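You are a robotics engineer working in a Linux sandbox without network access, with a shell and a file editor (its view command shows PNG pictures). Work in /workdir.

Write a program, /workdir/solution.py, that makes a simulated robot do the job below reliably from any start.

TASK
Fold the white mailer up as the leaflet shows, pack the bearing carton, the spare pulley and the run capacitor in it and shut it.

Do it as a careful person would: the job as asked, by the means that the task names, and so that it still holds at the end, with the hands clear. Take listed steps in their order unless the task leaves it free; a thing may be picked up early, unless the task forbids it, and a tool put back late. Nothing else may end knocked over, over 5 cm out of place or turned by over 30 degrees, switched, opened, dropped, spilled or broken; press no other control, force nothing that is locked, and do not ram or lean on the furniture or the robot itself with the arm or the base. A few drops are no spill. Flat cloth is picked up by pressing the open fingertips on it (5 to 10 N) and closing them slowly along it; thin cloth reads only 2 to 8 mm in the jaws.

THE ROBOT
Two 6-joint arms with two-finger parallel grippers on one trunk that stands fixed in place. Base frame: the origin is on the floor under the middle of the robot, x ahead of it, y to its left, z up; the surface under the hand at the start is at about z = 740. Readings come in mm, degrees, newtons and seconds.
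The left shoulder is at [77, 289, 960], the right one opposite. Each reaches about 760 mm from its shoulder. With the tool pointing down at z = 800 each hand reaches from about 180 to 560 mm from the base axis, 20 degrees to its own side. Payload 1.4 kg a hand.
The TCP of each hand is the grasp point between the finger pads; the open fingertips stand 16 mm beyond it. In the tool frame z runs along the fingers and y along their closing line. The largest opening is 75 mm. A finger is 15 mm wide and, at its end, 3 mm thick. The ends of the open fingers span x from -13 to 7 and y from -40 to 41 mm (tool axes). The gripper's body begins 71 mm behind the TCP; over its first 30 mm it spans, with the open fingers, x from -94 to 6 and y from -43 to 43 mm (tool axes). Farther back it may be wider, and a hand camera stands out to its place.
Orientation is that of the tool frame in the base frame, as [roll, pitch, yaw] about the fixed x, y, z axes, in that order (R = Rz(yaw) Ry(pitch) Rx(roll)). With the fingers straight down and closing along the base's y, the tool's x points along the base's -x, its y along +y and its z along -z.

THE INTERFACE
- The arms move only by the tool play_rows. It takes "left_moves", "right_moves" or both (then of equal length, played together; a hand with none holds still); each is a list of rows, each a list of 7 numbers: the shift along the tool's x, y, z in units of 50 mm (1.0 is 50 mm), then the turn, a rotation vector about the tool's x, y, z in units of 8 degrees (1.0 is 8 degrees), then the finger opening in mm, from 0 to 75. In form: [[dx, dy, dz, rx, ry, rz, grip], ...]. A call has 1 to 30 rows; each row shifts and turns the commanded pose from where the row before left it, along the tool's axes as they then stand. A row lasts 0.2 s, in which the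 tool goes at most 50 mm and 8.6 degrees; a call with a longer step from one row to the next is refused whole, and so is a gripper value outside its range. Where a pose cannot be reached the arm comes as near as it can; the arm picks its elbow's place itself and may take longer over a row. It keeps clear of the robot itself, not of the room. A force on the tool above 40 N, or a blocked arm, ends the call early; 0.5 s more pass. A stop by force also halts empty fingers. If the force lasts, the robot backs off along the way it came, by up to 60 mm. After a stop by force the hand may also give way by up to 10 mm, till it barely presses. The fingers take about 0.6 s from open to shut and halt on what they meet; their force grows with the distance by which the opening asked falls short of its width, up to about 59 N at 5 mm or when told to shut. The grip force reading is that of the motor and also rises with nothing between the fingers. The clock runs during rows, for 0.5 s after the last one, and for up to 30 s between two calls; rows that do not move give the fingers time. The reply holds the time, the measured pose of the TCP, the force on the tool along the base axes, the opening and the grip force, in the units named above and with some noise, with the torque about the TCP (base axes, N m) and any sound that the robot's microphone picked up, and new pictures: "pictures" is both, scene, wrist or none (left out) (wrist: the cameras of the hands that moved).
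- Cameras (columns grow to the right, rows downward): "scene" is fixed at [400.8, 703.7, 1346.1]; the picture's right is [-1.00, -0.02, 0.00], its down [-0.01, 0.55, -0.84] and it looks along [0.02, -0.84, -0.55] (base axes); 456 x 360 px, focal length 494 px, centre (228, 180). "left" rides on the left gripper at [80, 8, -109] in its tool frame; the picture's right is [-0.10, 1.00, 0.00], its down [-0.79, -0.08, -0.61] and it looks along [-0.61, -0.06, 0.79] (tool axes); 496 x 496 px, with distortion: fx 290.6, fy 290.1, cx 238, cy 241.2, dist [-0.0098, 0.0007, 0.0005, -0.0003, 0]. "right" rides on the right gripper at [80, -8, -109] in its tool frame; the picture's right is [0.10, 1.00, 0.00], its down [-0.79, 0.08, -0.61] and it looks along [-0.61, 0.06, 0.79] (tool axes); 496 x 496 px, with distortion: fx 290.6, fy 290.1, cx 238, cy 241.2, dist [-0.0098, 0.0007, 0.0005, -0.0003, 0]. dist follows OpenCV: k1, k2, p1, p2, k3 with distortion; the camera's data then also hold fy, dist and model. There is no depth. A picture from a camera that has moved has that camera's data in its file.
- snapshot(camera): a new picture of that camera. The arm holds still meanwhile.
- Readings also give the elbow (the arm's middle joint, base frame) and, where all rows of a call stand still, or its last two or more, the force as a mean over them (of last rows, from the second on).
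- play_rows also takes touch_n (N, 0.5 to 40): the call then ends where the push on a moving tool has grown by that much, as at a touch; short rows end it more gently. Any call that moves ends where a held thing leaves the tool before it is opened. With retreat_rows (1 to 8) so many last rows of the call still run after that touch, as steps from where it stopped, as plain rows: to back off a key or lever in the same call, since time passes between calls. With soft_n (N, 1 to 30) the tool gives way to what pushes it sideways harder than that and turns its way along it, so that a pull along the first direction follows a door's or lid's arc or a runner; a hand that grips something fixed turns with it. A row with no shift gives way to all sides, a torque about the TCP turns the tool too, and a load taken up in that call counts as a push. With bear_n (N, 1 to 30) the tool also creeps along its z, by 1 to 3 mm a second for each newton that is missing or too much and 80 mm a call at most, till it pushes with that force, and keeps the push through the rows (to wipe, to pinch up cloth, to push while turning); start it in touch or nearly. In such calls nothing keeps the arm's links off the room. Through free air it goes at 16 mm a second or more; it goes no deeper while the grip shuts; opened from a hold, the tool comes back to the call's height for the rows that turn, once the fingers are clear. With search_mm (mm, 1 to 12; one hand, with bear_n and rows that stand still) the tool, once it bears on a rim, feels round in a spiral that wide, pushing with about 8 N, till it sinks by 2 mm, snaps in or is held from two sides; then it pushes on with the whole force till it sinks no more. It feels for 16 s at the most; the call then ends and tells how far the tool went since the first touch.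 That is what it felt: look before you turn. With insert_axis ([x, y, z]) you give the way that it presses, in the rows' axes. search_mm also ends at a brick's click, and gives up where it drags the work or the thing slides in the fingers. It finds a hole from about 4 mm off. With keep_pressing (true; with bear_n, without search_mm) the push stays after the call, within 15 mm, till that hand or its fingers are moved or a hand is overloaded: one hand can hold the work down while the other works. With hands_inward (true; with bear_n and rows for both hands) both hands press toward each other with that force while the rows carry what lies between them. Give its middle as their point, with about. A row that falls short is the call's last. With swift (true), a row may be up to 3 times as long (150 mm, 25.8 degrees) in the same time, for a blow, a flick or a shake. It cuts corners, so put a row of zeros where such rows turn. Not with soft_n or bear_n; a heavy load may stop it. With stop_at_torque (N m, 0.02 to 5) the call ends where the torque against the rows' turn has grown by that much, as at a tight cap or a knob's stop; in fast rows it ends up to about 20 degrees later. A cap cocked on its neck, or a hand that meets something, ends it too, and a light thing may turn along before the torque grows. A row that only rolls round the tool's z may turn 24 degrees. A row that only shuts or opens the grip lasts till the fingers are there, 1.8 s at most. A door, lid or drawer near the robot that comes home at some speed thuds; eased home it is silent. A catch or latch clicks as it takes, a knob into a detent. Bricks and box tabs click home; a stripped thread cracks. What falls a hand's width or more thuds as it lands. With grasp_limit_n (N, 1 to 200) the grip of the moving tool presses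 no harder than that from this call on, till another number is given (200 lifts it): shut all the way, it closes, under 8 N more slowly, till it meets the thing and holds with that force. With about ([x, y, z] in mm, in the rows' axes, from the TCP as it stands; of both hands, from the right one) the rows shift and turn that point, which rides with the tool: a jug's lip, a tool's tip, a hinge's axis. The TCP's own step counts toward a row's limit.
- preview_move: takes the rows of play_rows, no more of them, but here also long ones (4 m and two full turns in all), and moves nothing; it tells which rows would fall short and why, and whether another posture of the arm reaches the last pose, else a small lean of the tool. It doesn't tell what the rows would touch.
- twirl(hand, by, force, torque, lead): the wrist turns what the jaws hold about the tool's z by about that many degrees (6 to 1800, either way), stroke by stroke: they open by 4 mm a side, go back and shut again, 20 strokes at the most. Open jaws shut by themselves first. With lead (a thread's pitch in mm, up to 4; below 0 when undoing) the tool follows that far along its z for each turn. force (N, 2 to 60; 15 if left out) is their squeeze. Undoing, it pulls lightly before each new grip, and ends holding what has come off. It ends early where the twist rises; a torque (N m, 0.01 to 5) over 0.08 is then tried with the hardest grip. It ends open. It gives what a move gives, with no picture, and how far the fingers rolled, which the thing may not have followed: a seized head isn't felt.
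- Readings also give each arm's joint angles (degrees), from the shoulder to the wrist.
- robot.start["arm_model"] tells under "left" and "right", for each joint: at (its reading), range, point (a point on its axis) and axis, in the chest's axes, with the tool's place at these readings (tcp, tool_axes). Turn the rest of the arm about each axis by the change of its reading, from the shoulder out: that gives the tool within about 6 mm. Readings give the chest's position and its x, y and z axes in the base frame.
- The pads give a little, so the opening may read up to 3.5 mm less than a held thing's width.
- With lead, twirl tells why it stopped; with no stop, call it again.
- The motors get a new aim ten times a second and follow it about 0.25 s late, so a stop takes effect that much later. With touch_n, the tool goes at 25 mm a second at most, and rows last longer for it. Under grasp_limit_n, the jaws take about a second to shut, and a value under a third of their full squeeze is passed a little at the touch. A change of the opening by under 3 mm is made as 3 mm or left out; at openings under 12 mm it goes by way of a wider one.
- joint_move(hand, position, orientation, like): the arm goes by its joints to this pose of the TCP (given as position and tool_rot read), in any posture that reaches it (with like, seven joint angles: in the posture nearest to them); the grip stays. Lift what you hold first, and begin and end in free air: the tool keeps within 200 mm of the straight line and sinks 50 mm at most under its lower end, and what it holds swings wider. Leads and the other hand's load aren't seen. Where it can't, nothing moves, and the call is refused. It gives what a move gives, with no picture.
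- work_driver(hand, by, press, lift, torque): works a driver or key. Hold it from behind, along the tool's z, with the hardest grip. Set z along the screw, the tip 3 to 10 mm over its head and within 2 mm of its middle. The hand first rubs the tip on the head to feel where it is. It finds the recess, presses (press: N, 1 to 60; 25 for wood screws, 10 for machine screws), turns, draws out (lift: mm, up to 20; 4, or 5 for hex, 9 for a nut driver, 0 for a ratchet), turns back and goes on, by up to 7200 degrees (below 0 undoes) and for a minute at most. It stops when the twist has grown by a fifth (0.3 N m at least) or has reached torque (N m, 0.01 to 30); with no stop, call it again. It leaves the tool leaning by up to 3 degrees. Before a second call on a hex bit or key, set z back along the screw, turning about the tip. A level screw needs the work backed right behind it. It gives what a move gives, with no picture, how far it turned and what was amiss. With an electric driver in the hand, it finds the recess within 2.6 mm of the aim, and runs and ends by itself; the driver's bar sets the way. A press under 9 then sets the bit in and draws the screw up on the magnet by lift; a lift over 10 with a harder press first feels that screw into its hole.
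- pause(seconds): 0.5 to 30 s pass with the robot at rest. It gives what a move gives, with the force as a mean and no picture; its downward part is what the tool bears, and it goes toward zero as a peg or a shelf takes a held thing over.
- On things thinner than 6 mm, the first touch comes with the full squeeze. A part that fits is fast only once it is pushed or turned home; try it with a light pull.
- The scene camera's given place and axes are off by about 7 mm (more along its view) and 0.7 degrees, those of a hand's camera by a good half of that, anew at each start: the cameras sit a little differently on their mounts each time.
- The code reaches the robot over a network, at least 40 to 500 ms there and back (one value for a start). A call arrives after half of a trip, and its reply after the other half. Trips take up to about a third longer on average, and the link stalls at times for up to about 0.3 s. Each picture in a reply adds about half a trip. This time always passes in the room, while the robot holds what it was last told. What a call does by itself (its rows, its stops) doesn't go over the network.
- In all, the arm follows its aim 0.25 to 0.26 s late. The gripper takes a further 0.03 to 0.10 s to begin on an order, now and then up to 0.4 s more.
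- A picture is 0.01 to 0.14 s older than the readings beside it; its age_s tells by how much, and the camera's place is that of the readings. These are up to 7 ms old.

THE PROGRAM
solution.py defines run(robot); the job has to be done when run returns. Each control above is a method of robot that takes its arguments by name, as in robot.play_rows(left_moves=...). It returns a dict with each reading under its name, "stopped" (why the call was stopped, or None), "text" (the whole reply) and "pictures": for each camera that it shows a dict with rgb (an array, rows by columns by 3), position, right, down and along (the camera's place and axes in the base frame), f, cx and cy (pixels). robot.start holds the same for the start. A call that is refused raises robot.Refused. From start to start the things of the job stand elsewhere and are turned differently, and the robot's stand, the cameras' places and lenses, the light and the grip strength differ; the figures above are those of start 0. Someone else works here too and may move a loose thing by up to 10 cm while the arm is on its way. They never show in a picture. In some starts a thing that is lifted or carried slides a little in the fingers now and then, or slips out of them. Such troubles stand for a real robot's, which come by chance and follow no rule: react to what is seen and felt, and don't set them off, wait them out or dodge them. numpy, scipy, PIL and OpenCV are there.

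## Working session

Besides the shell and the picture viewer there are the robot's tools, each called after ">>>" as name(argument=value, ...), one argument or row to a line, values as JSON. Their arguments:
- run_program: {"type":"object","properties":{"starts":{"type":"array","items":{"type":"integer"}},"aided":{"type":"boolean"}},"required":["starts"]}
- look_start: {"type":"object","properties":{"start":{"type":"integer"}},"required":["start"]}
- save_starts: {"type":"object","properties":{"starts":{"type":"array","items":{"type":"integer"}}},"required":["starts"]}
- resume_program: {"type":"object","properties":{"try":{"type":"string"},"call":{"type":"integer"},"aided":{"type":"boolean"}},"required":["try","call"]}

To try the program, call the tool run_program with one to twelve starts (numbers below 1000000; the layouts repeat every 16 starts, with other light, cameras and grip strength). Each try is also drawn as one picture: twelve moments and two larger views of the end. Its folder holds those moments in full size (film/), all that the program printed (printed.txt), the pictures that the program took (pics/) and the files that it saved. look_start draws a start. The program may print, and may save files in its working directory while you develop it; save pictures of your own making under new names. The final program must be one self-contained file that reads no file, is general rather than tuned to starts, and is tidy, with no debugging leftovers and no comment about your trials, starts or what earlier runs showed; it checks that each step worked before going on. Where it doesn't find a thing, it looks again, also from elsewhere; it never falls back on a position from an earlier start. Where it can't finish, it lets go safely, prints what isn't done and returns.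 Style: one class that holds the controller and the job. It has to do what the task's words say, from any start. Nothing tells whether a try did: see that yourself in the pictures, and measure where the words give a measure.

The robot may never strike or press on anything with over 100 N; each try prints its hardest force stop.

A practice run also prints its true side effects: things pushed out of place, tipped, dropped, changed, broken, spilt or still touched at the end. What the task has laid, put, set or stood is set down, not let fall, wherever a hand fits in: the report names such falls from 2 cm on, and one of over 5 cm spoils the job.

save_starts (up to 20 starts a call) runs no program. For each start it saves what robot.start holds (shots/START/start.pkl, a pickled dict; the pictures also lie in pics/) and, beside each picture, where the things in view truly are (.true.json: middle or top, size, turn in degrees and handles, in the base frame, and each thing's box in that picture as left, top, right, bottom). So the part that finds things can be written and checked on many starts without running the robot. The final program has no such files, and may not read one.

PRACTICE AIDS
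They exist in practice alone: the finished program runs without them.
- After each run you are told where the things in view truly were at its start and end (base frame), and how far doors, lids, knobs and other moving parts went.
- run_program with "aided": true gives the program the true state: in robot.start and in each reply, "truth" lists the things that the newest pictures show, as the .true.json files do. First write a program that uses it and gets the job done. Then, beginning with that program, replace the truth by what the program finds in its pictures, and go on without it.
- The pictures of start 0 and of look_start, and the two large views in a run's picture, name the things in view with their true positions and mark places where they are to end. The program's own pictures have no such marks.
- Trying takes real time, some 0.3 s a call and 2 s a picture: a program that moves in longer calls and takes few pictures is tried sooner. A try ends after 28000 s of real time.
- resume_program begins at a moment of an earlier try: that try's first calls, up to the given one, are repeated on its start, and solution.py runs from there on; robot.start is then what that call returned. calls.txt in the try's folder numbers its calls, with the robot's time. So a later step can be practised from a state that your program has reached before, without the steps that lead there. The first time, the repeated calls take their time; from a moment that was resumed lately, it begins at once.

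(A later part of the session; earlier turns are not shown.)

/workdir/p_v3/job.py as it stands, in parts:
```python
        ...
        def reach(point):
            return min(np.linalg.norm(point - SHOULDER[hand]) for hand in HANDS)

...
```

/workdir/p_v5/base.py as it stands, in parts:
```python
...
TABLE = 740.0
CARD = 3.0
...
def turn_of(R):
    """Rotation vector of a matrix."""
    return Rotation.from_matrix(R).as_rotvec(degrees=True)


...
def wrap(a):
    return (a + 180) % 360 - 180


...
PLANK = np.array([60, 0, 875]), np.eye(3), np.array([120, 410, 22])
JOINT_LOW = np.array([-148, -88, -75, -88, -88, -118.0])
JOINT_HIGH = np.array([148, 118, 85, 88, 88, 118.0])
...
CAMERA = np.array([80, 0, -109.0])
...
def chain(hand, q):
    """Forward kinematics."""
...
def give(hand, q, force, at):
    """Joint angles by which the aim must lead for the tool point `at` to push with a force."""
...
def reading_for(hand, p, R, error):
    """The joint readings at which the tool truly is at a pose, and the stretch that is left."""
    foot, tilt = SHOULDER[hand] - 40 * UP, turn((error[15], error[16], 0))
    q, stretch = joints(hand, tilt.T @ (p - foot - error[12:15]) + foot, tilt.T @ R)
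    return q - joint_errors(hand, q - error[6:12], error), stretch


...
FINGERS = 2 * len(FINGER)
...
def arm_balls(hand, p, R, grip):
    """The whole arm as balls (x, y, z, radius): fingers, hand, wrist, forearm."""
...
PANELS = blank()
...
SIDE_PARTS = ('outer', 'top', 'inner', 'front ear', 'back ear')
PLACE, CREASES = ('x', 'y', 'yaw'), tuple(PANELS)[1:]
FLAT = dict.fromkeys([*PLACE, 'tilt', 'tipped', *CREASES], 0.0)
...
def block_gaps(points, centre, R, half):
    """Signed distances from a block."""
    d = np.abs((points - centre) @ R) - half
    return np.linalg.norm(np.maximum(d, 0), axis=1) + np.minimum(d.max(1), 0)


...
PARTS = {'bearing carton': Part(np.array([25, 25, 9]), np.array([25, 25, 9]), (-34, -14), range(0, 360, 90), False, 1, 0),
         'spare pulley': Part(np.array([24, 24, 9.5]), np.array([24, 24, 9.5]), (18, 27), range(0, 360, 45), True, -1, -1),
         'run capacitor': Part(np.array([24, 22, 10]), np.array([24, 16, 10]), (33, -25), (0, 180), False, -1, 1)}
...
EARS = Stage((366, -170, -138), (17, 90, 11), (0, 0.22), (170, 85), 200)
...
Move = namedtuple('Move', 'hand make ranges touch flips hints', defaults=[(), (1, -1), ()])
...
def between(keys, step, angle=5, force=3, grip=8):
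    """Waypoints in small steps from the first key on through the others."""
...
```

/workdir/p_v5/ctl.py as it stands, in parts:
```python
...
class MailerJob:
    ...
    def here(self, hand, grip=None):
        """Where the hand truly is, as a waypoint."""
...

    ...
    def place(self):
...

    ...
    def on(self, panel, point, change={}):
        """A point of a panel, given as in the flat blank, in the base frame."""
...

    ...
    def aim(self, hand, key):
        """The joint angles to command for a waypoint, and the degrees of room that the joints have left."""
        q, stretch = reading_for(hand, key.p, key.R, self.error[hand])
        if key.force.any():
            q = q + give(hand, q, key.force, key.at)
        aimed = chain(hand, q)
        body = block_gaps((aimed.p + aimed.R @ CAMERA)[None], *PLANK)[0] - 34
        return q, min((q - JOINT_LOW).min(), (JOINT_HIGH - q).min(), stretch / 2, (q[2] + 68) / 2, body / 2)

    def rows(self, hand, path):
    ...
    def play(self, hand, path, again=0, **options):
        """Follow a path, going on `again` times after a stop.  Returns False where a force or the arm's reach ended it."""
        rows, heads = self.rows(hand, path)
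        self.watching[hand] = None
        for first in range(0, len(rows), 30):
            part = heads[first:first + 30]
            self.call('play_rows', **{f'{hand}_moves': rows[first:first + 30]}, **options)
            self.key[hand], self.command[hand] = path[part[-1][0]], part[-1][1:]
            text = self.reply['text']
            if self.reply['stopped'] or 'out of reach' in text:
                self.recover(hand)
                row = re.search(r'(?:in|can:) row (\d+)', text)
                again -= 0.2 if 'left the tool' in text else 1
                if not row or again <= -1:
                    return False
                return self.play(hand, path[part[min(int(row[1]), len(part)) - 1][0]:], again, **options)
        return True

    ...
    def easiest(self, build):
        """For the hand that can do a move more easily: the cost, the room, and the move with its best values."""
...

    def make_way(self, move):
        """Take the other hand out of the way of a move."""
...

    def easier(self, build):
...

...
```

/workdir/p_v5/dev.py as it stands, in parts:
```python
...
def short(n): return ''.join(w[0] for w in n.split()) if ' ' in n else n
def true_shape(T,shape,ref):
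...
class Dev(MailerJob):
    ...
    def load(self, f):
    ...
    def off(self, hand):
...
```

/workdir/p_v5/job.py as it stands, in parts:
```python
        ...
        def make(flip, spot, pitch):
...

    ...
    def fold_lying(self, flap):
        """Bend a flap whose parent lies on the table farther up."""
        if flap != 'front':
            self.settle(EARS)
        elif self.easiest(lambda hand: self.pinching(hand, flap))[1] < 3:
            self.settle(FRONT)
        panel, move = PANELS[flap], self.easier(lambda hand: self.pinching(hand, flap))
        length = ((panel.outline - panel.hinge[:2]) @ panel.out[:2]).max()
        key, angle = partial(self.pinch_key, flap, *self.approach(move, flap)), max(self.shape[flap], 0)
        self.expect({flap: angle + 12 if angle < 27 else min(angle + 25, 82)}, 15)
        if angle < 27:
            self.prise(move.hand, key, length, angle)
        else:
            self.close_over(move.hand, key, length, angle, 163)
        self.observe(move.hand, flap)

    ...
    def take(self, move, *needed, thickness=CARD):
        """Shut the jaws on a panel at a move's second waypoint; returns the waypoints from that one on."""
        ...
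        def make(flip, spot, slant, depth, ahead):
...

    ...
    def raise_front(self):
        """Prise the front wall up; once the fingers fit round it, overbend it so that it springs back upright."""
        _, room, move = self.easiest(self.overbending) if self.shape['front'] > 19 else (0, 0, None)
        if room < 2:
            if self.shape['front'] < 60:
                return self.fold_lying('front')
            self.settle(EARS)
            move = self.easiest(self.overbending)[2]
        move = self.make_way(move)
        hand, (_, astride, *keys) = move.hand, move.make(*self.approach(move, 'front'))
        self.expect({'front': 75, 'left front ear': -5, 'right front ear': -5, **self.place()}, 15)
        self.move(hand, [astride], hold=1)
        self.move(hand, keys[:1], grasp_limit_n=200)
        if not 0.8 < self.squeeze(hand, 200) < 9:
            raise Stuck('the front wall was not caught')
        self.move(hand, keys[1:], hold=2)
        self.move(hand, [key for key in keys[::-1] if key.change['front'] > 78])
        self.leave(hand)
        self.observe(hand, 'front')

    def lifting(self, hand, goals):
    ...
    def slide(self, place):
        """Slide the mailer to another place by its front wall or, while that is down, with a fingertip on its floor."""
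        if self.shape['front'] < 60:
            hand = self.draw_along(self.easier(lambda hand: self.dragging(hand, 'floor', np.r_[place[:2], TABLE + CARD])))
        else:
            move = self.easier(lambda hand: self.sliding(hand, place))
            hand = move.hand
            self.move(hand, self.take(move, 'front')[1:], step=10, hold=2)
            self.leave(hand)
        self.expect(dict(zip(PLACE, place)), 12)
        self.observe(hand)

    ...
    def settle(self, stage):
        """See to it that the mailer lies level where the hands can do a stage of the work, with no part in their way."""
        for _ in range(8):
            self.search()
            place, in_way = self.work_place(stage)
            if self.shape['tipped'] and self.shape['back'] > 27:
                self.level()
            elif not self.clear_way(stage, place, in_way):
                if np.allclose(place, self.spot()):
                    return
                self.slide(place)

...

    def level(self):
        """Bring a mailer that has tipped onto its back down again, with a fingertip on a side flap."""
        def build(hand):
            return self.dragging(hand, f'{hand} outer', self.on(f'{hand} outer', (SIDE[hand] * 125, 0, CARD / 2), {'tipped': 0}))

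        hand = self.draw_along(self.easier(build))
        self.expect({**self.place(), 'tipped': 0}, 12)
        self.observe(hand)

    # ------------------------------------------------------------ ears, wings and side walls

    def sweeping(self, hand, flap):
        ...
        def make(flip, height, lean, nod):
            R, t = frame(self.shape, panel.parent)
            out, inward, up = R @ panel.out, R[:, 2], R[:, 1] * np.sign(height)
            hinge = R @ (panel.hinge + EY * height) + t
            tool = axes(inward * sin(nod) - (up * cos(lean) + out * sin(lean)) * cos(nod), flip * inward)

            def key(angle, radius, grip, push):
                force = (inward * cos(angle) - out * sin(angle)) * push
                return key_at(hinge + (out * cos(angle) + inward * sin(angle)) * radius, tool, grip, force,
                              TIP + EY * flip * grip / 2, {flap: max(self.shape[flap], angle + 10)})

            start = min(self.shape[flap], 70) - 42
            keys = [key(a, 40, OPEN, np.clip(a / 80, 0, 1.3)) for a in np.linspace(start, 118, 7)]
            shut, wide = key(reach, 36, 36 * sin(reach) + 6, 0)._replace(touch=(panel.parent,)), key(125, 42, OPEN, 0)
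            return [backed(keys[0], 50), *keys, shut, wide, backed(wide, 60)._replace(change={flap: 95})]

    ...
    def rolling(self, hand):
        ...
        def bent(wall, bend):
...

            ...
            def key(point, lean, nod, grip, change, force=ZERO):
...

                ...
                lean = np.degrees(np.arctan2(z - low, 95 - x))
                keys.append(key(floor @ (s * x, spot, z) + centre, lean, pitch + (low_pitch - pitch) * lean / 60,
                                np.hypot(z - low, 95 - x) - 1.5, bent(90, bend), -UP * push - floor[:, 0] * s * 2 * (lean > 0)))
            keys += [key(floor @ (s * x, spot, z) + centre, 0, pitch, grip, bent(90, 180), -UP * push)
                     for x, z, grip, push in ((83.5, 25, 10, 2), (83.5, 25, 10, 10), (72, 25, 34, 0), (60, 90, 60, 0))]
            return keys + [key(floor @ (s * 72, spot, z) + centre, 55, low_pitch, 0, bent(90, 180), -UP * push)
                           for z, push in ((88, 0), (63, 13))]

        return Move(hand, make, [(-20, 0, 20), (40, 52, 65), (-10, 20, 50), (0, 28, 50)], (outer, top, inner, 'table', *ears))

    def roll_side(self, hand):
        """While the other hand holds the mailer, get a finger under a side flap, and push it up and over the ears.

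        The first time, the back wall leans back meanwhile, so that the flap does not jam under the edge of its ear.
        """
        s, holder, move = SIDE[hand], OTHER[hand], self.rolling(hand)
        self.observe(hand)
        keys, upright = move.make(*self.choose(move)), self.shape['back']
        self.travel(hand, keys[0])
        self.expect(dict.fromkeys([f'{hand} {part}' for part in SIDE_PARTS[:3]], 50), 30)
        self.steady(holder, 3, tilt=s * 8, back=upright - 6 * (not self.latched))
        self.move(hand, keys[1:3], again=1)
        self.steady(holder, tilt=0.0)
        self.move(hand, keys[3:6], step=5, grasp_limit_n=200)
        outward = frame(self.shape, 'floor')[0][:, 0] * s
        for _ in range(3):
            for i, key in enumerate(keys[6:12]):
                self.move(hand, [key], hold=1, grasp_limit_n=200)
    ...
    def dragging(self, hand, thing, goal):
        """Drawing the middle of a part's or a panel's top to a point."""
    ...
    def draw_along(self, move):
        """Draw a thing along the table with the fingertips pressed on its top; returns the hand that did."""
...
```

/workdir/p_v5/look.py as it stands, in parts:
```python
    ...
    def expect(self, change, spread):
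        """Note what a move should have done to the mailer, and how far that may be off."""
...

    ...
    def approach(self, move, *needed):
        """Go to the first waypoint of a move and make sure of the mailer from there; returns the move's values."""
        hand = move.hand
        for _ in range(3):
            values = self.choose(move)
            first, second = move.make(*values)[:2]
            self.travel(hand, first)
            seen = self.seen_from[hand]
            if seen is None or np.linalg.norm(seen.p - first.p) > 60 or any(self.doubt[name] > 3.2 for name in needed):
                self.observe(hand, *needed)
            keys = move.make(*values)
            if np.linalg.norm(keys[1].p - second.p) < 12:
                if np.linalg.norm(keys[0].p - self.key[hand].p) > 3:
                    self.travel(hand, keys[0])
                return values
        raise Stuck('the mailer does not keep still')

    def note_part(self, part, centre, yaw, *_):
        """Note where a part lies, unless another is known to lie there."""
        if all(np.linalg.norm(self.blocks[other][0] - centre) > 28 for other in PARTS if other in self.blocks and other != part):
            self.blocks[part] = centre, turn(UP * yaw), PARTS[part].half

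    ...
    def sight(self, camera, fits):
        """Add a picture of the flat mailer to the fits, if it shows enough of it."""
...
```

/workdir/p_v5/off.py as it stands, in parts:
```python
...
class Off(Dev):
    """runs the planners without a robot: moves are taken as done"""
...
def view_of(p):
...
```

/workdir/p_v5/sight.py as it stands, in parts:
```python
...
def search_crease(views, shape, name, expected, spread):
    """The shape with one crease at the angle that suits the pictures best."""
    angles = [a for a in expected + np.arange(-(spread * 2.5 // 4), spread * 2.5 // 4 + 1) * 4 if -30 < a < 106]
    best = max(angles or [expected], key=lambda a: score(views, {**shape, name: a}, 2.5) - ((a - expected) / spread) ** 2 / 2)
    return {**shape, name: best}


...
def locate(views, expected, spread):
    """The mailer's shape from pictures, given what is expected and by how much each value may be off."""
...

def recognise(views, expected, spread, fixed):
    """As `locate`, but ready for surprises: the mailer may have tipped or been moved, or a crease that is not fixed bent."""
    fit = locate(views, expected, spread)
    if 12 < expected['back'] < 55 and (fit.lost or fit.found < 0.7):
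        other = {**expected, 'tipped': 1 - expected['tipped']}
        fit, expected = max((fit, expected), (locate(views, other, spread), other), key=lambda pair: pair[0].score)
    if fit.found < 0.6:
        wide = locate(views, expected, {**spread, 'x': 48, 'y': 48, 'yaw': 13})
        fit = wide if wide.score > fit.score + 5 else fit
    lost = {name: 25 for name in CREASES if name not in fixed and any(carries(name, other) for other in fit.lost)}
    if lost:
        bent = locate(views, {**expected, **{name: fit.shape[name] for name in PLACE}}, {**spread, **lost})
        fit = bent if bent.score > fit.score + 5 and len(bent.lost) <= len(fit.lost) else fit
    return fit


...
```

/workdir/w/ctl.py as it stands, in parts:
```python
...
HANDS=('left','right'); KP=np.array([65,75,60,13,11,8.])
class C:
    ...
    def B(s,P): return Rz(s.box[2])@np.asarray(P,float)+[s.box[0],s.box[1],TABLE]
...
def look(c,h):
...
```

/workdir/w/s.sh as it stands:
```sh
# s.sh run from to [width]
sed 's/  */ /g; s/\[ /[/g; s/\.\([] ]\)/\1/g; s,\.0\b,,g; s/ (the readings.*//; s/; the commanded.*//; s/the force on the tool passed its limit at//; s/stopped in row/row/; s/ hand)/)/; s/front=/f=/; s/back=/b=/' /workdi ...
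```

```bash
cd /workdir; for k in 0 7 12 13; do echo "--- $k"; grep -B2 -A7 "rolling" runs/057_start$k/out.txt | grep -v "^--" | grep -v "^==\|holding_side" | sed 's/  */ /g; s/; the commanded.*//; s/ (the readings.*//' | cut -c1-150 | head -14; done
```

```text
--- 0
# 371 r 2 [ 392 -152 -96] front=84 back=37 lfe=83 lbe=79 rfe=83 rbe=84 
# 378 l 2 [ 395 -151 -97] front=84 back=91 lfe=83 lbe=79 rfe=83 rbe=84 g[2]
 plan l rolling q22 gap19 1 [-2. 51. 26. 32.]
TXT 407 heard: click, click
# 412 l 2 [ 399 -153 -97] front=87 back=91 rfe=83 rbe=84 g[9, 10, 8, 9]
# 422 r 2 [ 398 -154 -97] front=88 back=91 rfe=83 rbe=84 g[9]
 plan r rolling q11 gap12 -1 [ 1. 50. 35. 28.]
TXT 425 stopped in row 9 (right hand): the force on the tool passed its limit at 40 N
TXT 441 heard: click, click
# 453 r 4 [ 403 -158 -97] front=89 back=90 g[8, 9]
 plan l carrying q7 gap2 (90, -1) [23. 1.]
# 459 l 3 [ 403 -159 -96] front=89 back=90 
TXT 461 left hand out of reach, approached as far as the arm can: row 3 (row 3: joint 4, 6 at its end (1 is at the shoulder); short by 10.0 mm and 2.0
--- 7
# 283 r 2 [ 406 -151 -100] front=85 back=36 lfe=79 lbe=79 rfe=85 rbe=79 
# 290 l 2 [ 412 -151 -100] front=85 back=91 lfe=79 lbe=79 rfe=85 rbe=88 g[2]
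 plan l rolling q29 gap15 1 [ 2. 55. 25. 33.]
TXT 304 stopped in row 2 (left hand): the held thing left the tool
TXT 312 heard: click, click
# 318 l 2 [ 407 -152 -101] front=87 back=88 rfe=84 rbe=86 g[8, 9]
# 327 r 2 [ 407 -152 -101] front=88 back=89 rfe=84 rbe=80 !! rbe:8 g[9]
 plan r rolling q10 gap5 -1 [-3. 40. 15. 32.]
TXT 340 heard: click, click stopped in row 2 (right hand): the held thing left the tool
# 356 r 3 [ 413 -158 -102] front=89 back=89 g[8, 9]
 plan l carrying q7 gap7 (0, -1) [39. 5.]
# 360 l 2 [ 413 -160 -101] front=89 back=89 
# 372 l 3 [ 413 -160 -101] front=89 back=89 g[47]
--- 12
# 387 l 2 [405 194 -84] front=86 back=34 lfe=88 lbe=81 rfe=81 rbe=79 run:10/81 
# 394 r 2 [407 195 -83] front=86 back=90 lfe=88 lbe=88 rfe=81 rbe=79 run:10/81 g[2]
 plan r rolling q23 gap0 -1 [-7. 40. 12. 38.]
TXT 404 stopped in row 3 (right hand): the held thing left the tool
TXT 416 heard: click, click
# 424 r 3 [409 201 -81] front=88 back=91 lfe=88 lbe=89 run:1/12 g[9, 9]
# 433 l 2 [409 201 -81] front=88 back=91 lfe=88 lbe=82 run:1/12 g[9]
 plan l rolling q12 gap11 1 [ 0. 52. 20. 28.]
TXT 451 heard: click, click
# 461 l 4 [413 203 -80] front=89 back=89 run:1/12 g[8, 9]
 SLIDE 461 [396. 135. -84.]
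 plan l sliding q34 gap32 1 [0. 0.]
# 467 l 3 [413 204 -80] front=89 back=89 run:1/12 
# 475 l 2 [391 136 -84] front=90 back=89 run:1/12 g[2]
--- 13
# 341 r 2 [ 387 -136 -95] front=86 back=32 lfe=80 lbe=78 rfe=87 rbe=80 run:16/-63 
# 348 l 2 [ 388 -136 -96] front=86 back=91 lfe=80 lbe=78 rfe=87 rbe=86 g[2]
 plan l rolling q16 gap20 1 [-2. 52. 30. 28.]
TXT 361 stopped in row 4 (left hand): the held thing left the tool
TXT 370 heard: click, click
# 381 l 4 [ 396 -129 -101] front=88 back=91 lid=-6 lw=33 rfe=87 rbe=80 !! rbe:14 rw:-11 g[10, 12]
# 384 l 2 [ 396 -129 -101] front=90 back=92 lid=-7 lw=33 rfe=87 rbe=80 !! rbe:14 rw:-11 
# 394 r 3 [ 395 -129 -101] front=89 back=90 lid=-6 lw=32 rfe=84 rbe=79 g[9]
 plan r rolling q7 gap10 -1 [-7. 46. 13. 32.]
TXT 411 heard: click, click
# 418 r 2 [ 399 -124 -101] front=89 back=89 lid=-5 lw=33 g[9, 9]
 plan l carrying q18 gap7 (0, -1) [33. 5.]
# 426 l 4 [ 396 -153 -94] front=89 back=89 lid=-5 lw=32 
# 441 l 4 [ 396 -153 -94] front=89 back=89 lid=-5 lw=32 bea:10/37 g[47]
```

```bash
cd /workdir; sh w/s.sh 057_start0 453 500 190 | head -14; sh w/s.sh 057_start13 440 470 190 | head -12;  sh w/s.sh 057_start12 268 300 190 | head -14; sh w/s.sh 057_start8 205 235 190 | head; python3 - <<'E'
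exec(open('/workdir/p/off.py').read())
for run,n in (('057_start0',459),('057_start13',441),('057_start8',525)):
    D=pickle.load(open(f'/workdir/runs/{run}/ob{n}.pkl','rb')); print(run,[(p['n'],p['camera'],p['arms']['left'][3]) for p in D['pics']])
E
```

```text
# 453 r 4 [403 -158 -97] f=89 b=90 g[8, 9]
 plan l carrying q7 gap2 (90, -1) [23 1]
# 459 l 3 [403 -159 -96] f=89 b=90 
TXT 461 left hand out of reach, approached as far as the arm can: row 3 (row 3: joint 4, 6 at its end (1 is at the shoulder); short by 10 mm and 2 degrees)
TXT 463 left hand out of reach, approached as far as the arm can: row 3 (row 3: joint 4, 6 at its end (1 is at the shoulder); short by 7 mm and 0 degrees)
TXT 465 left hand out of reach, approached as far as the arm can: row 2 (row 2: joint 4, 6 at its end (1 is at the shoulder); short by 19 mm and 3 degrees)
TXT 467 left hand out of reach, approached as far as the arm can: row 2 (row 2: joint 4, 6 at its end (1 is at the shoulder); short by 8 mm and 0 degrees)
TXT 469 left hand out of reach, approached as far as the arm can: row 2 (row 2: joint 4, 6 at its end (1 is at the shoulder); short by 17 mm and 3 degrees)
TXT 471 left hand out of reach, approached as far as the arm can: row 2 (row 2: joint 4, 6 at its end (1 is at the shoulder); short by 8 mm and 0 degrees)
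TROUBLE 472 pack the parts the left arm is stopped on its way
# 476 r 2 [403 -159 -96] f=89 b=90 run:19/70 
 plan l carrying q7 gap0 (270, -1) [24 1]
# 480 l 2 [403 -159 -96] f=89 b=90 
# 489 l 2 [402 -157 -98] f=89 b=90 g[50]
# 441 l 4 [396 -153 -94] f=89 b=89 lid=-5 lw=32 bea:10/37 g[47]
 plan l carrying q7 gap0 (90, -1) [18 0]
# 444 l 2 [396 -153 -94] f=89 b=89 lid=-5 lw=32 
TXT 445 left hand out of reach, approached as far as the arm can: row 21 (row 21: joint 6 at its end (1 is at the shoulder); short by 14 mm and 6 degrees)
TXT 448 left hand out of reach, approached as far as the arm can: row 1 (row 1: joint 4, 6 at its end (1 is at the shoulder); short by 20 mm and 7 degrees)
TXT 451 left hand out of reach, approached as far as the arm can: row 1 (row 1: joint 4, 6 at its end (1 is at the shoulder); short by 23 mm and 7 degrees)
TROUBLE 453 pack the parts the left arm is stopped on its way
# 457 r 2 [396 -153 -94] f=89 b=89 lid=-5 lw=32 
 plan l carrying q7 gap-1 (90, -1) [17 1]
# 463 l 3 [396 -153 -94] f=89 b=89 lid=-5 lw=32 
# 269 r 2 [359 29 -58] f=81 lfe=-11 lbe=81 rfe=-12 rbe=79 run:13/60 
 plan l lifting q5 gap12 -1 [27 81 79]
# 273 l 2 [359 29 -58] f=81 lfe=-12 lbe=81 rfe=-12 rbe=79 run:11/87 
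TXT 278 left hand out of reach, approached as far as the arm can: row 18 (row 18: the arm would meet the robot's body; short by 4 mm and 4 degrees)
TXT 280 left hand out of reach, approached as far as the arm can: row 2 (row 2: the arm would meet the robot's body; short by 4 mm and 1 degrees)
TXT 282 left hand out of reach, approached as far as the arm can: row 1 (row 1: the arm would meet the robot's body; short by 4 mm and 1 degrees)
TXT 284 left hand out of reach, approached as far as the arm can: row 1 (row 1: the arm would meet the robot's body; short by 3 mm and 0 degrees)
TXT 286 left hand out of reach, approached as far as the arm can: row 8 (row 8: the arm would meet the robot's body; short by 6 mm and 0 degrees)
TXT 288 left hand out of reach, approached as far as the arm can: row 1 (row 1: the arm would meet the robot's body; short by 5 mm and 0 degrees)
TXT 290 left hand out of reach, approached as far as the arm can: row 1 (row 1: the arm would meet the robot's body; short by 5 mm and 1 degrees)
# 295 l 3 [339 23 -64] f=81 b=36 lfe=-12 lbe=82 rfe=-12 rbe=79 run:11/87 g[2]
 DRAG 295 bearing carton [370 421] [430 496]
 plan l dragging q21 gap55 1 [0 22 22]
# 300 l 3 [338 23 -64] f=81 b=36 lfe=-12 lbe=82 rfe=-12 rbe=79 run:11/75 
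# 208 r 2 [351 -144 -125] f=83 lfe=-9 lbe=82 rfe=-9 rbe=26 run:8/-88 g[69]
 plan r pinching q8 gap11 (-1, 1) [84 -11]
# 216 r 2 [353 -140 -125] f=83 lfe=-9 lbe=82 rfe=-9 rbe=36 run:8/-88 g[68]
 plan r pinching q9 gap11 (-1, 1) [84 -5]
TXT 219 row 20 (right):  43 N
# 223 r 2 [356 -135 -124] f=83 lfe=-9 lbe=82 rfe=-9 rbe=40 run:8/-88 
 plan r pinching q7 gap18 (-1, 1) [83 -6]
# 229 r 2 [356 -134 -124] f=83 lfe=-9 lbe=82 rfe=-9 rbe=70 run:8/-88 
 plan r pinching q9 gap19 (-1, 1) [85 -9]
TXT 232 row 18 (right):  43 N
057_start0 [(456, 'left', array([-25.6,  43.5, -13.6,  44.9,  15.6, -39.1])), (457, 'right', array([-25.6,  43.5, -13.6,  44.9,  15.6, -39.1])), (459, 'left', array([-56.3,  47.1, -44.2,  70.4,   7.7,   1.5]))]
057_start13 [(436, 'left', array([-58.9,  66.9, -57.1,  53.9,  30.2, -52.6])), (437, 'right', array([-58.9,  66.9, -57.1,  53.9,  30.2, -52.6])), (439, 'left', array([-50.5,  20.9, -20.8,  66.5,  -1.5,  -2.2])), (441, 'left', array([-27.3,  42.7, -44. ,  80.2, -30. ,  62.9]))]
057_start8 [(520, 'left', array([ 17.9,  22.9,  27.3,  40.6,   0.4, -13.2])), (521, 'right', array([ 17.9,  22.9,  27.3,  40.6,   0.4, -13.2])), (523, 'left', array([ -8.1, -12.3,  29.4,  66.4,   0. ,  -2.7])), (525, 'left', array([ 24.5,  13.6,  12.4,  80.1, -25.7,  57.5]))]
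```

```bash
cd /workdir; python3 - <<'E'
exec(open('/workdir/p/off.py').read())
D=pickle.load(open('/workdir/runs/057_start12/ob273.pkl','rb')); c=Off(D['before'],True); c.shape=D['after']
m=c.lifting('left',(70,95,95)); keys=m.make(-1,27,81,79); path=between(keys[1:],8); print(len(path))
for i,k in enumerate(path):
    if i<12: continue
    q,room=c.aim('left',k); ch=chain('left',q); B=arm_balls('left',ch.p,ch.R,3); g=block_gaps(B[:,:3],*PLANK)-B[:,3]; o=np.argsort(g)[:3]
    print(i+1,q,round(room),[(int(j-FINGERS),round(g[j])) for j in o],B[o[0],:3], 'mast',np.round(np.linalg.norm(B[:,:2],axis=1).min()))
E
grep -l "robot's body" runs/*/out.txt
```

```text
18
13 [-37.   20.1  43.7  12.6  23.2 -57.7] 2 [(11, 19), (12, 44), (13, 65)] [213.4  92.  835.8] mast 232.0
14 [-39.9  20.1  45.6  10.   27.8 -59.3] 2 [(11, 20), (12, 37), (13, 56)] [206.7  89.1 824.6] mast 225.0
15 [-42.9  20.6  47.2   7.6  32.5 -60.9] 5 [(11, 26), (12, 33), (13, 48)] [200.8  86.4 813.3] mast 219.0
16 [-45.8  21.6  48.4   5.2  37.2 -62.4] 10 [(12, 33), (11, 35), (13, 41)] [214.8  91.  824. ] mast 213.0
17 [-48.7  23.1  49.3   3.   42.  -64.1] 16 [(14, 27), (13, 36), (12, 38)] [240.6  94.4 915.8] mast 209.0
18 [-51.5  25.   49.8   1.1  46.8 -65.8] 22 [(14, 14), (16, 27), (10, 31)] [229.2  87.2 906.7] mast 205.0
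runs/007_start0/out.txt
runs/013_start0/out.txt
runs/039_start0/out.txt
runs/049_start10/out.txt
runs/050_start15/out.txt
runs/054_start12/out.txt
runs/054_start4/out.txt
runs/057_start12/out.txt
runs/057_start8/out.txt
```

```bash
cd /workdir; python3 - <<'E'
s=open('/workdir/p/ctl.py').read()
s=s.replace('''        q, stretch = reading_for(hand, key.p, key.R, self.error[hand])
        if key.force.any():
            q = q + give(hand, q, key.force, key.at)
        aimed = chain(hand, q)
        body = block_gaps((aimed.p + aimed.R @ CAMERA)[None], *PLANK)[0] - 34
        return q, min((q - JOINT_LOW).min(), (JOINT_HIGH - q).min(), stretch / 2, (q[2] + 68) / 2, body / 2)
''','''        rest, stretch = reading_for(hand, key.p, key.R, self.error[hand])
        q = rest + give(hand, rest, key.force, key.at) if key.force.any() else rest
        aimed = chain(hand, q)
        body = (block_gaps(np.array([aimed.p + aimed.R @ CAMERA, aimed.wrist, aimed.forearm]), *PLANK) - (34, 58, 58)).min()
        room = min((np.minimum(q, rest) - JOINT_LOW).min(), (JOINT_HIGH - np.maximum(q, rest)).min())
        return np.clip(q, JOINT_LOW, JOINT_HIGH), min(room, stretch / 2, (q[2] + 68) / 2, body / 2)
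''')
s=s.replace('''        """Follow a path, going on `again` times after a stop.  Returns False where a force or the arm's reach ended it."""''',
'''        """Follow a path, going on `again` times after a stop, and then passing over what is out of reach.

        Returns False where a force or the arm's reach ended it.
        """''')
s=s.replace('''                return self.play(hand, path[part[min(int(row[1]), len(part)) - 1][0]:], again, **options)''',
'''                rest = path[part[min(int(row[1]), len(part)) - 1][0]:]
                return self.play(hand, rest[3 * ('out of reach' in text):] or rest[-1:], again, **options)''')
open('/workdir/p/ctl.py','w').write(s)

s=open('/workdir/p/look.py').read()
s=s.replace("if np.linalg.norm(keys[1].p - second.p) < 12:","if np.linalg.norm(keys[1].p - second.p) < 12 and np.linalg.norm(turn_of(keys[1].R.T @ second.R)) < 10:")
s=s.replace('''        """Note where a part lies, unless another is known to lie there."""
''','''        """Note where a part lies, unless another is known to lie there; of turns that look alike, keep to the known one."""
        if part in self.blocks:
            alike = np.diff(PARTS[part].turns)[0]
            yaw -= alike * np.round((yaw - turn_of(self.blocks[part][1])[2]) / alike)
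''')
open('/workdir/p/look.py','w').write(s)

s=open('/workdir/p/job.py').read()
s=s.replace('''        self.settle(EARS)
        move = self.easier(lambda hand: self.lifting(hand, (70 if self.shape['back'] < 20 else 88, 95, 95)))
        hand, keys = move.hand, self.take(move, *move.touch)
''','''        self.settle(EARS)
        if self.shape['back'] <= 34 or self.shape['tipped']:
            self.bend_back(self.easier(self.tilting))

    def tilting(self, hand):
        return self.lifting(hand, (70 if self.shape['back'] < 20 else 88, 95, 95))

    def bend_back(self, move):
        hand, keys = move.hand, self.take(move, *move.touch)
''')
s=s.replace('''            if self.shape['tipped'] and self.shape['back'] > 27:
                self.level()
''','''            _, room, move = self.easiest(self.tilting) if self.shape['tipped'] else (0, 0, None)
            if room > 1:
                self.bend_back(self.make_way(move))
''')
a=s.index("    def level(self):"); b=s.index("    # ------------------------------------------------------------ ears, wings and side walls")
s=s[:a]+s[b:]
s=s.replace('''        """Slide the mailer to another place by its front wall or, while that is down, with a fingertip on its floor."""
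        if self.shape['front'] < 60:
            hand = self.draw_along(self.easier(lambda hand: self.dragging(hand, 'floor', np.r_[place[:2], TABLE + CARD])))
''','''        """Slide the mailer to another place by its front wall or, where that does not stand, with a fingertip on it."""
        if self.shape['front'] < 60 or self.shape['tipped']:
            panel = 'back' if self.shape['tipped'] else 'floor'
            goal = self.on(panel, (*PANELS[panel].outline.mean(0), CARD / 2), dict(zip(PLACE, place)))
            hand = self.draw_along(self.easier(lambda hand: self.dragging(hand, panel, goal)))
''')
s=s.replace("""        if self.shape['front'] < 60:
            places[:, 2] = here[2]""","""        if self.shape['front'] < 60 or self.shape['tipped']:
            places[:, 2] = here[2]""")
s=s.replace("start = min(self.shape[flap], 70) - 42","start = np.clip(self.shape[flap], -35, 70) - 42")
s=s.replace("""        return Move(hand, make, [(-20, 0, 20), (40, 52, 65), (-10, 20, 50), (0, 28, 50)], (outer, top, inner, 'table', *ears))""",
"""        spots = (-20, 0, 20) if self.latched else (24, 34, 40)
        return Move(hand, make, [spots, (40, 52, 65), (-10, 20, 50), (0, 28, 55)], (outer, top, inner, 'table', *ears))""")
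s=s.replace("""        The first time, the back wall leans back meanwhile, so that the flap does not jam under the edge of its ear.
""","""        The first time, the back wall leans back meanwhile, so that the flap does not jam under the edge of its ear,
        and the finger pushes near the back, in line with the holding hand, so that the mailer does not swing round.
""")
s=s.replace("""        self.expect(dict.fromkeys([f'{hand} {part}' for part in SIDE_PARTS[:3]], 50), 30)""","""        self.expect({f'{hand} outer': 45, f'{hand} top': 25, f'{hand} inner': 25}, 30)""")
open('/workdir/p/job.py','w').write(s)

s=open('/workdir/p/sight.py').read()
s=s.replace("if -30 < a < 106]","if -30 - 32 * ('wing' in name) < a < 106]")
a=s.index("def recognise("); b=s.index("    lost = {name: 25")
s=s[:a]+'''def recognise(views, expected, spread, fixed):
    """As `locate`, but ready for surprises: the mailer may have tipped or been moved, or a crease that is not fixed bent."""
    fit = locate(views, expected, spread)
    guesses = [expected] + [{**expected, 'tipped': 1 - expected['tipped']}] * int(12 < expected['back'] < 55)
    for least, width in ((0.7, 0), (0.6, 48), (0.4, 100)):
        if fit.found < least or (fit.lost and not width):
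            wide = {**spread, 'x': width, 'y': width, 'yaw': width * 0.27} if width else spread
            for guess in guesses[not width:]:
                other = locate(views, guess, wide)
                if other.score > fit.score + 5 * bool(width):
                    fit, expected = other, guess
'''+s[b:]
open('/workdir/p/sight.py','w').write(s)
E
cat > w/t13.py <<'E'
exec(open('/workdir/p/off.py').read())
for f in sys.argv[1:]:
    D=pickle.load(open(f'/workdir/runs/{f}.pkl','rb')); c=Off(D['before'],True); P=D['pics']; t=true_shape(D['T'],c.shape,c.ref)
    for s in HANDS:
        if c.shape[f'{s} top']==50: c.shape.update({f'{s} outer':45,f'{s} top':25,f'{s} inner':25})
    fixed=[f'{side} {part}' for side in c.latched for part in SIDE_PARTS]
    least={**{n:1 if n in fixed or abs(c.shape[n])<3 else 2.4 for n in CREASES},'x':7,'y':7,'yaw':2.5}; spread={n:max(c.doubt[n],least.get(n,.01)) for n in FLAT}
    V=[view_of(p) for p in P[:2]]
    for i in range(2,len(P)+1):
        t0=time.time(); fit=recognise(V,c.shape,spread,fixed)
        print(f,i,round(fit.score),round(fit.found,2),[short(x) for x in fit.lost],{short(k):round(wrap(fit.shape[k]-t[k])) for k in FLAT if abs(wrap(fit.shape[k]-t[k]))>(.5 if k=='tipped' else 3.5)},f'{time.time()-t0:.0f}s')
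        if i<len(P): V=[view_of(P[i]),*V[:3]]
E
python3 w/t13.py 057_start25/ob425 057_start25/ob434 057_start8/ob366 057_start8/ob393
```

```text
057_start25/ob425 2 135 0.71 ['lid'] {} 9s
057_start25/ob425 3 232 0.77 ['back', 'lid', 'lo'] {} 13s
057_start25/ob425 4 342 0.79 ['back', 'lid', 'lo'] {'li': -4} 19s
057_start25/ob425 5 376 0.82 ['back', 'lo'] {'li': -4} 18s
057_start25/ob434 2 159 0.73 ['lid'] {'lt': 4, 'li': -5} 9s
057_start25/ob434 3 253 0.75 ['back', 'lid', 'lo'] {'lt': 4, 'li': -6} 13s
057_start25/ob434 4 361 0.77 ['back', 'lo'] {'lt': 4, 'li': -6} 18s
057_start25/ob434 5 391 0.79 ['back', 'lo'] {} 17s
057_start8/ob366 2 78 0.58 ['back', 'lfe', 'ro', 'ri', 'rw'] {'x': 8, 'y': -8, 'tipped': -1, 'front': 4, 'back': -24, 'lfe': 25, 'lo': 5, 'ro': 18, 'rt': 15, 'ri': 15, 'rw': 16} 9s
057_start8/ob366 3 130 0.66 ['front', 'back', 'lfe', 'rfe', 'ri'] {'x': 8, 'y': -7, 'tipped': -1, 'front': 12, 'back': -22, 'lfe': -45, 'lo': 4, 'rfe': 12, 'ro': 11, 'rt': 20, 'ri': 20} 14s
057_start8/ob366 4 196 0.64 ['front', 'back', 'lfe', 'rfe', 'ro', 'ri'] {'x': 9, 'y': -7, 'tipped': -1, 'front': 12, 'back': -23, 'lfe': 6, 'lt': 5, 'rfe': 11, 'ro': 11, 'rt': 19, 'ri': 17} 19s
057_start8/ob393 2 116 0.69 ['back', 'rbe'] {'x': 5, 'y': 9, 'back': -8, 'lid': 10, 'lw': 5, 'rt': 4} 1s
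057_start8/ob393 3 138 0.55 ['back', 'lbe', 'lo', 'li', 'rbe', 'rw'] {'back': -6, 'lid': 11, 'lbe': -16, 'lt': 4, 'lw': 5, 'rt': 5, 'rw': 13} 6s
057_start8/ob393 4 232 0.62 ['back', 'lfe', 'lbe', 'rfe', 'rbe'] {'y': -4, 'back': -7, 'lid': 11, 'lbe': -15, 'lw': 4, 'rt': 5} 4s
```

```bash
cd /workdir && ls && wc -l p/*.py
```

```text
__pycache__
p
p_v1
p_v2
p_v3
p_v4
p_v5
pics
runs
shots
solution.py
start0
w
   338 p/base.py
   275 p/ctl.py
   120 p/dev.py
   757 p/job.py
   196 p/look.py
   114 p/off.py
   466 p/sight.py
    24 p/x1.py
     4 p/x2.py
     8 p/x3.py
    28 p/x4.py
     3 p/xall.py
  2333 total
```

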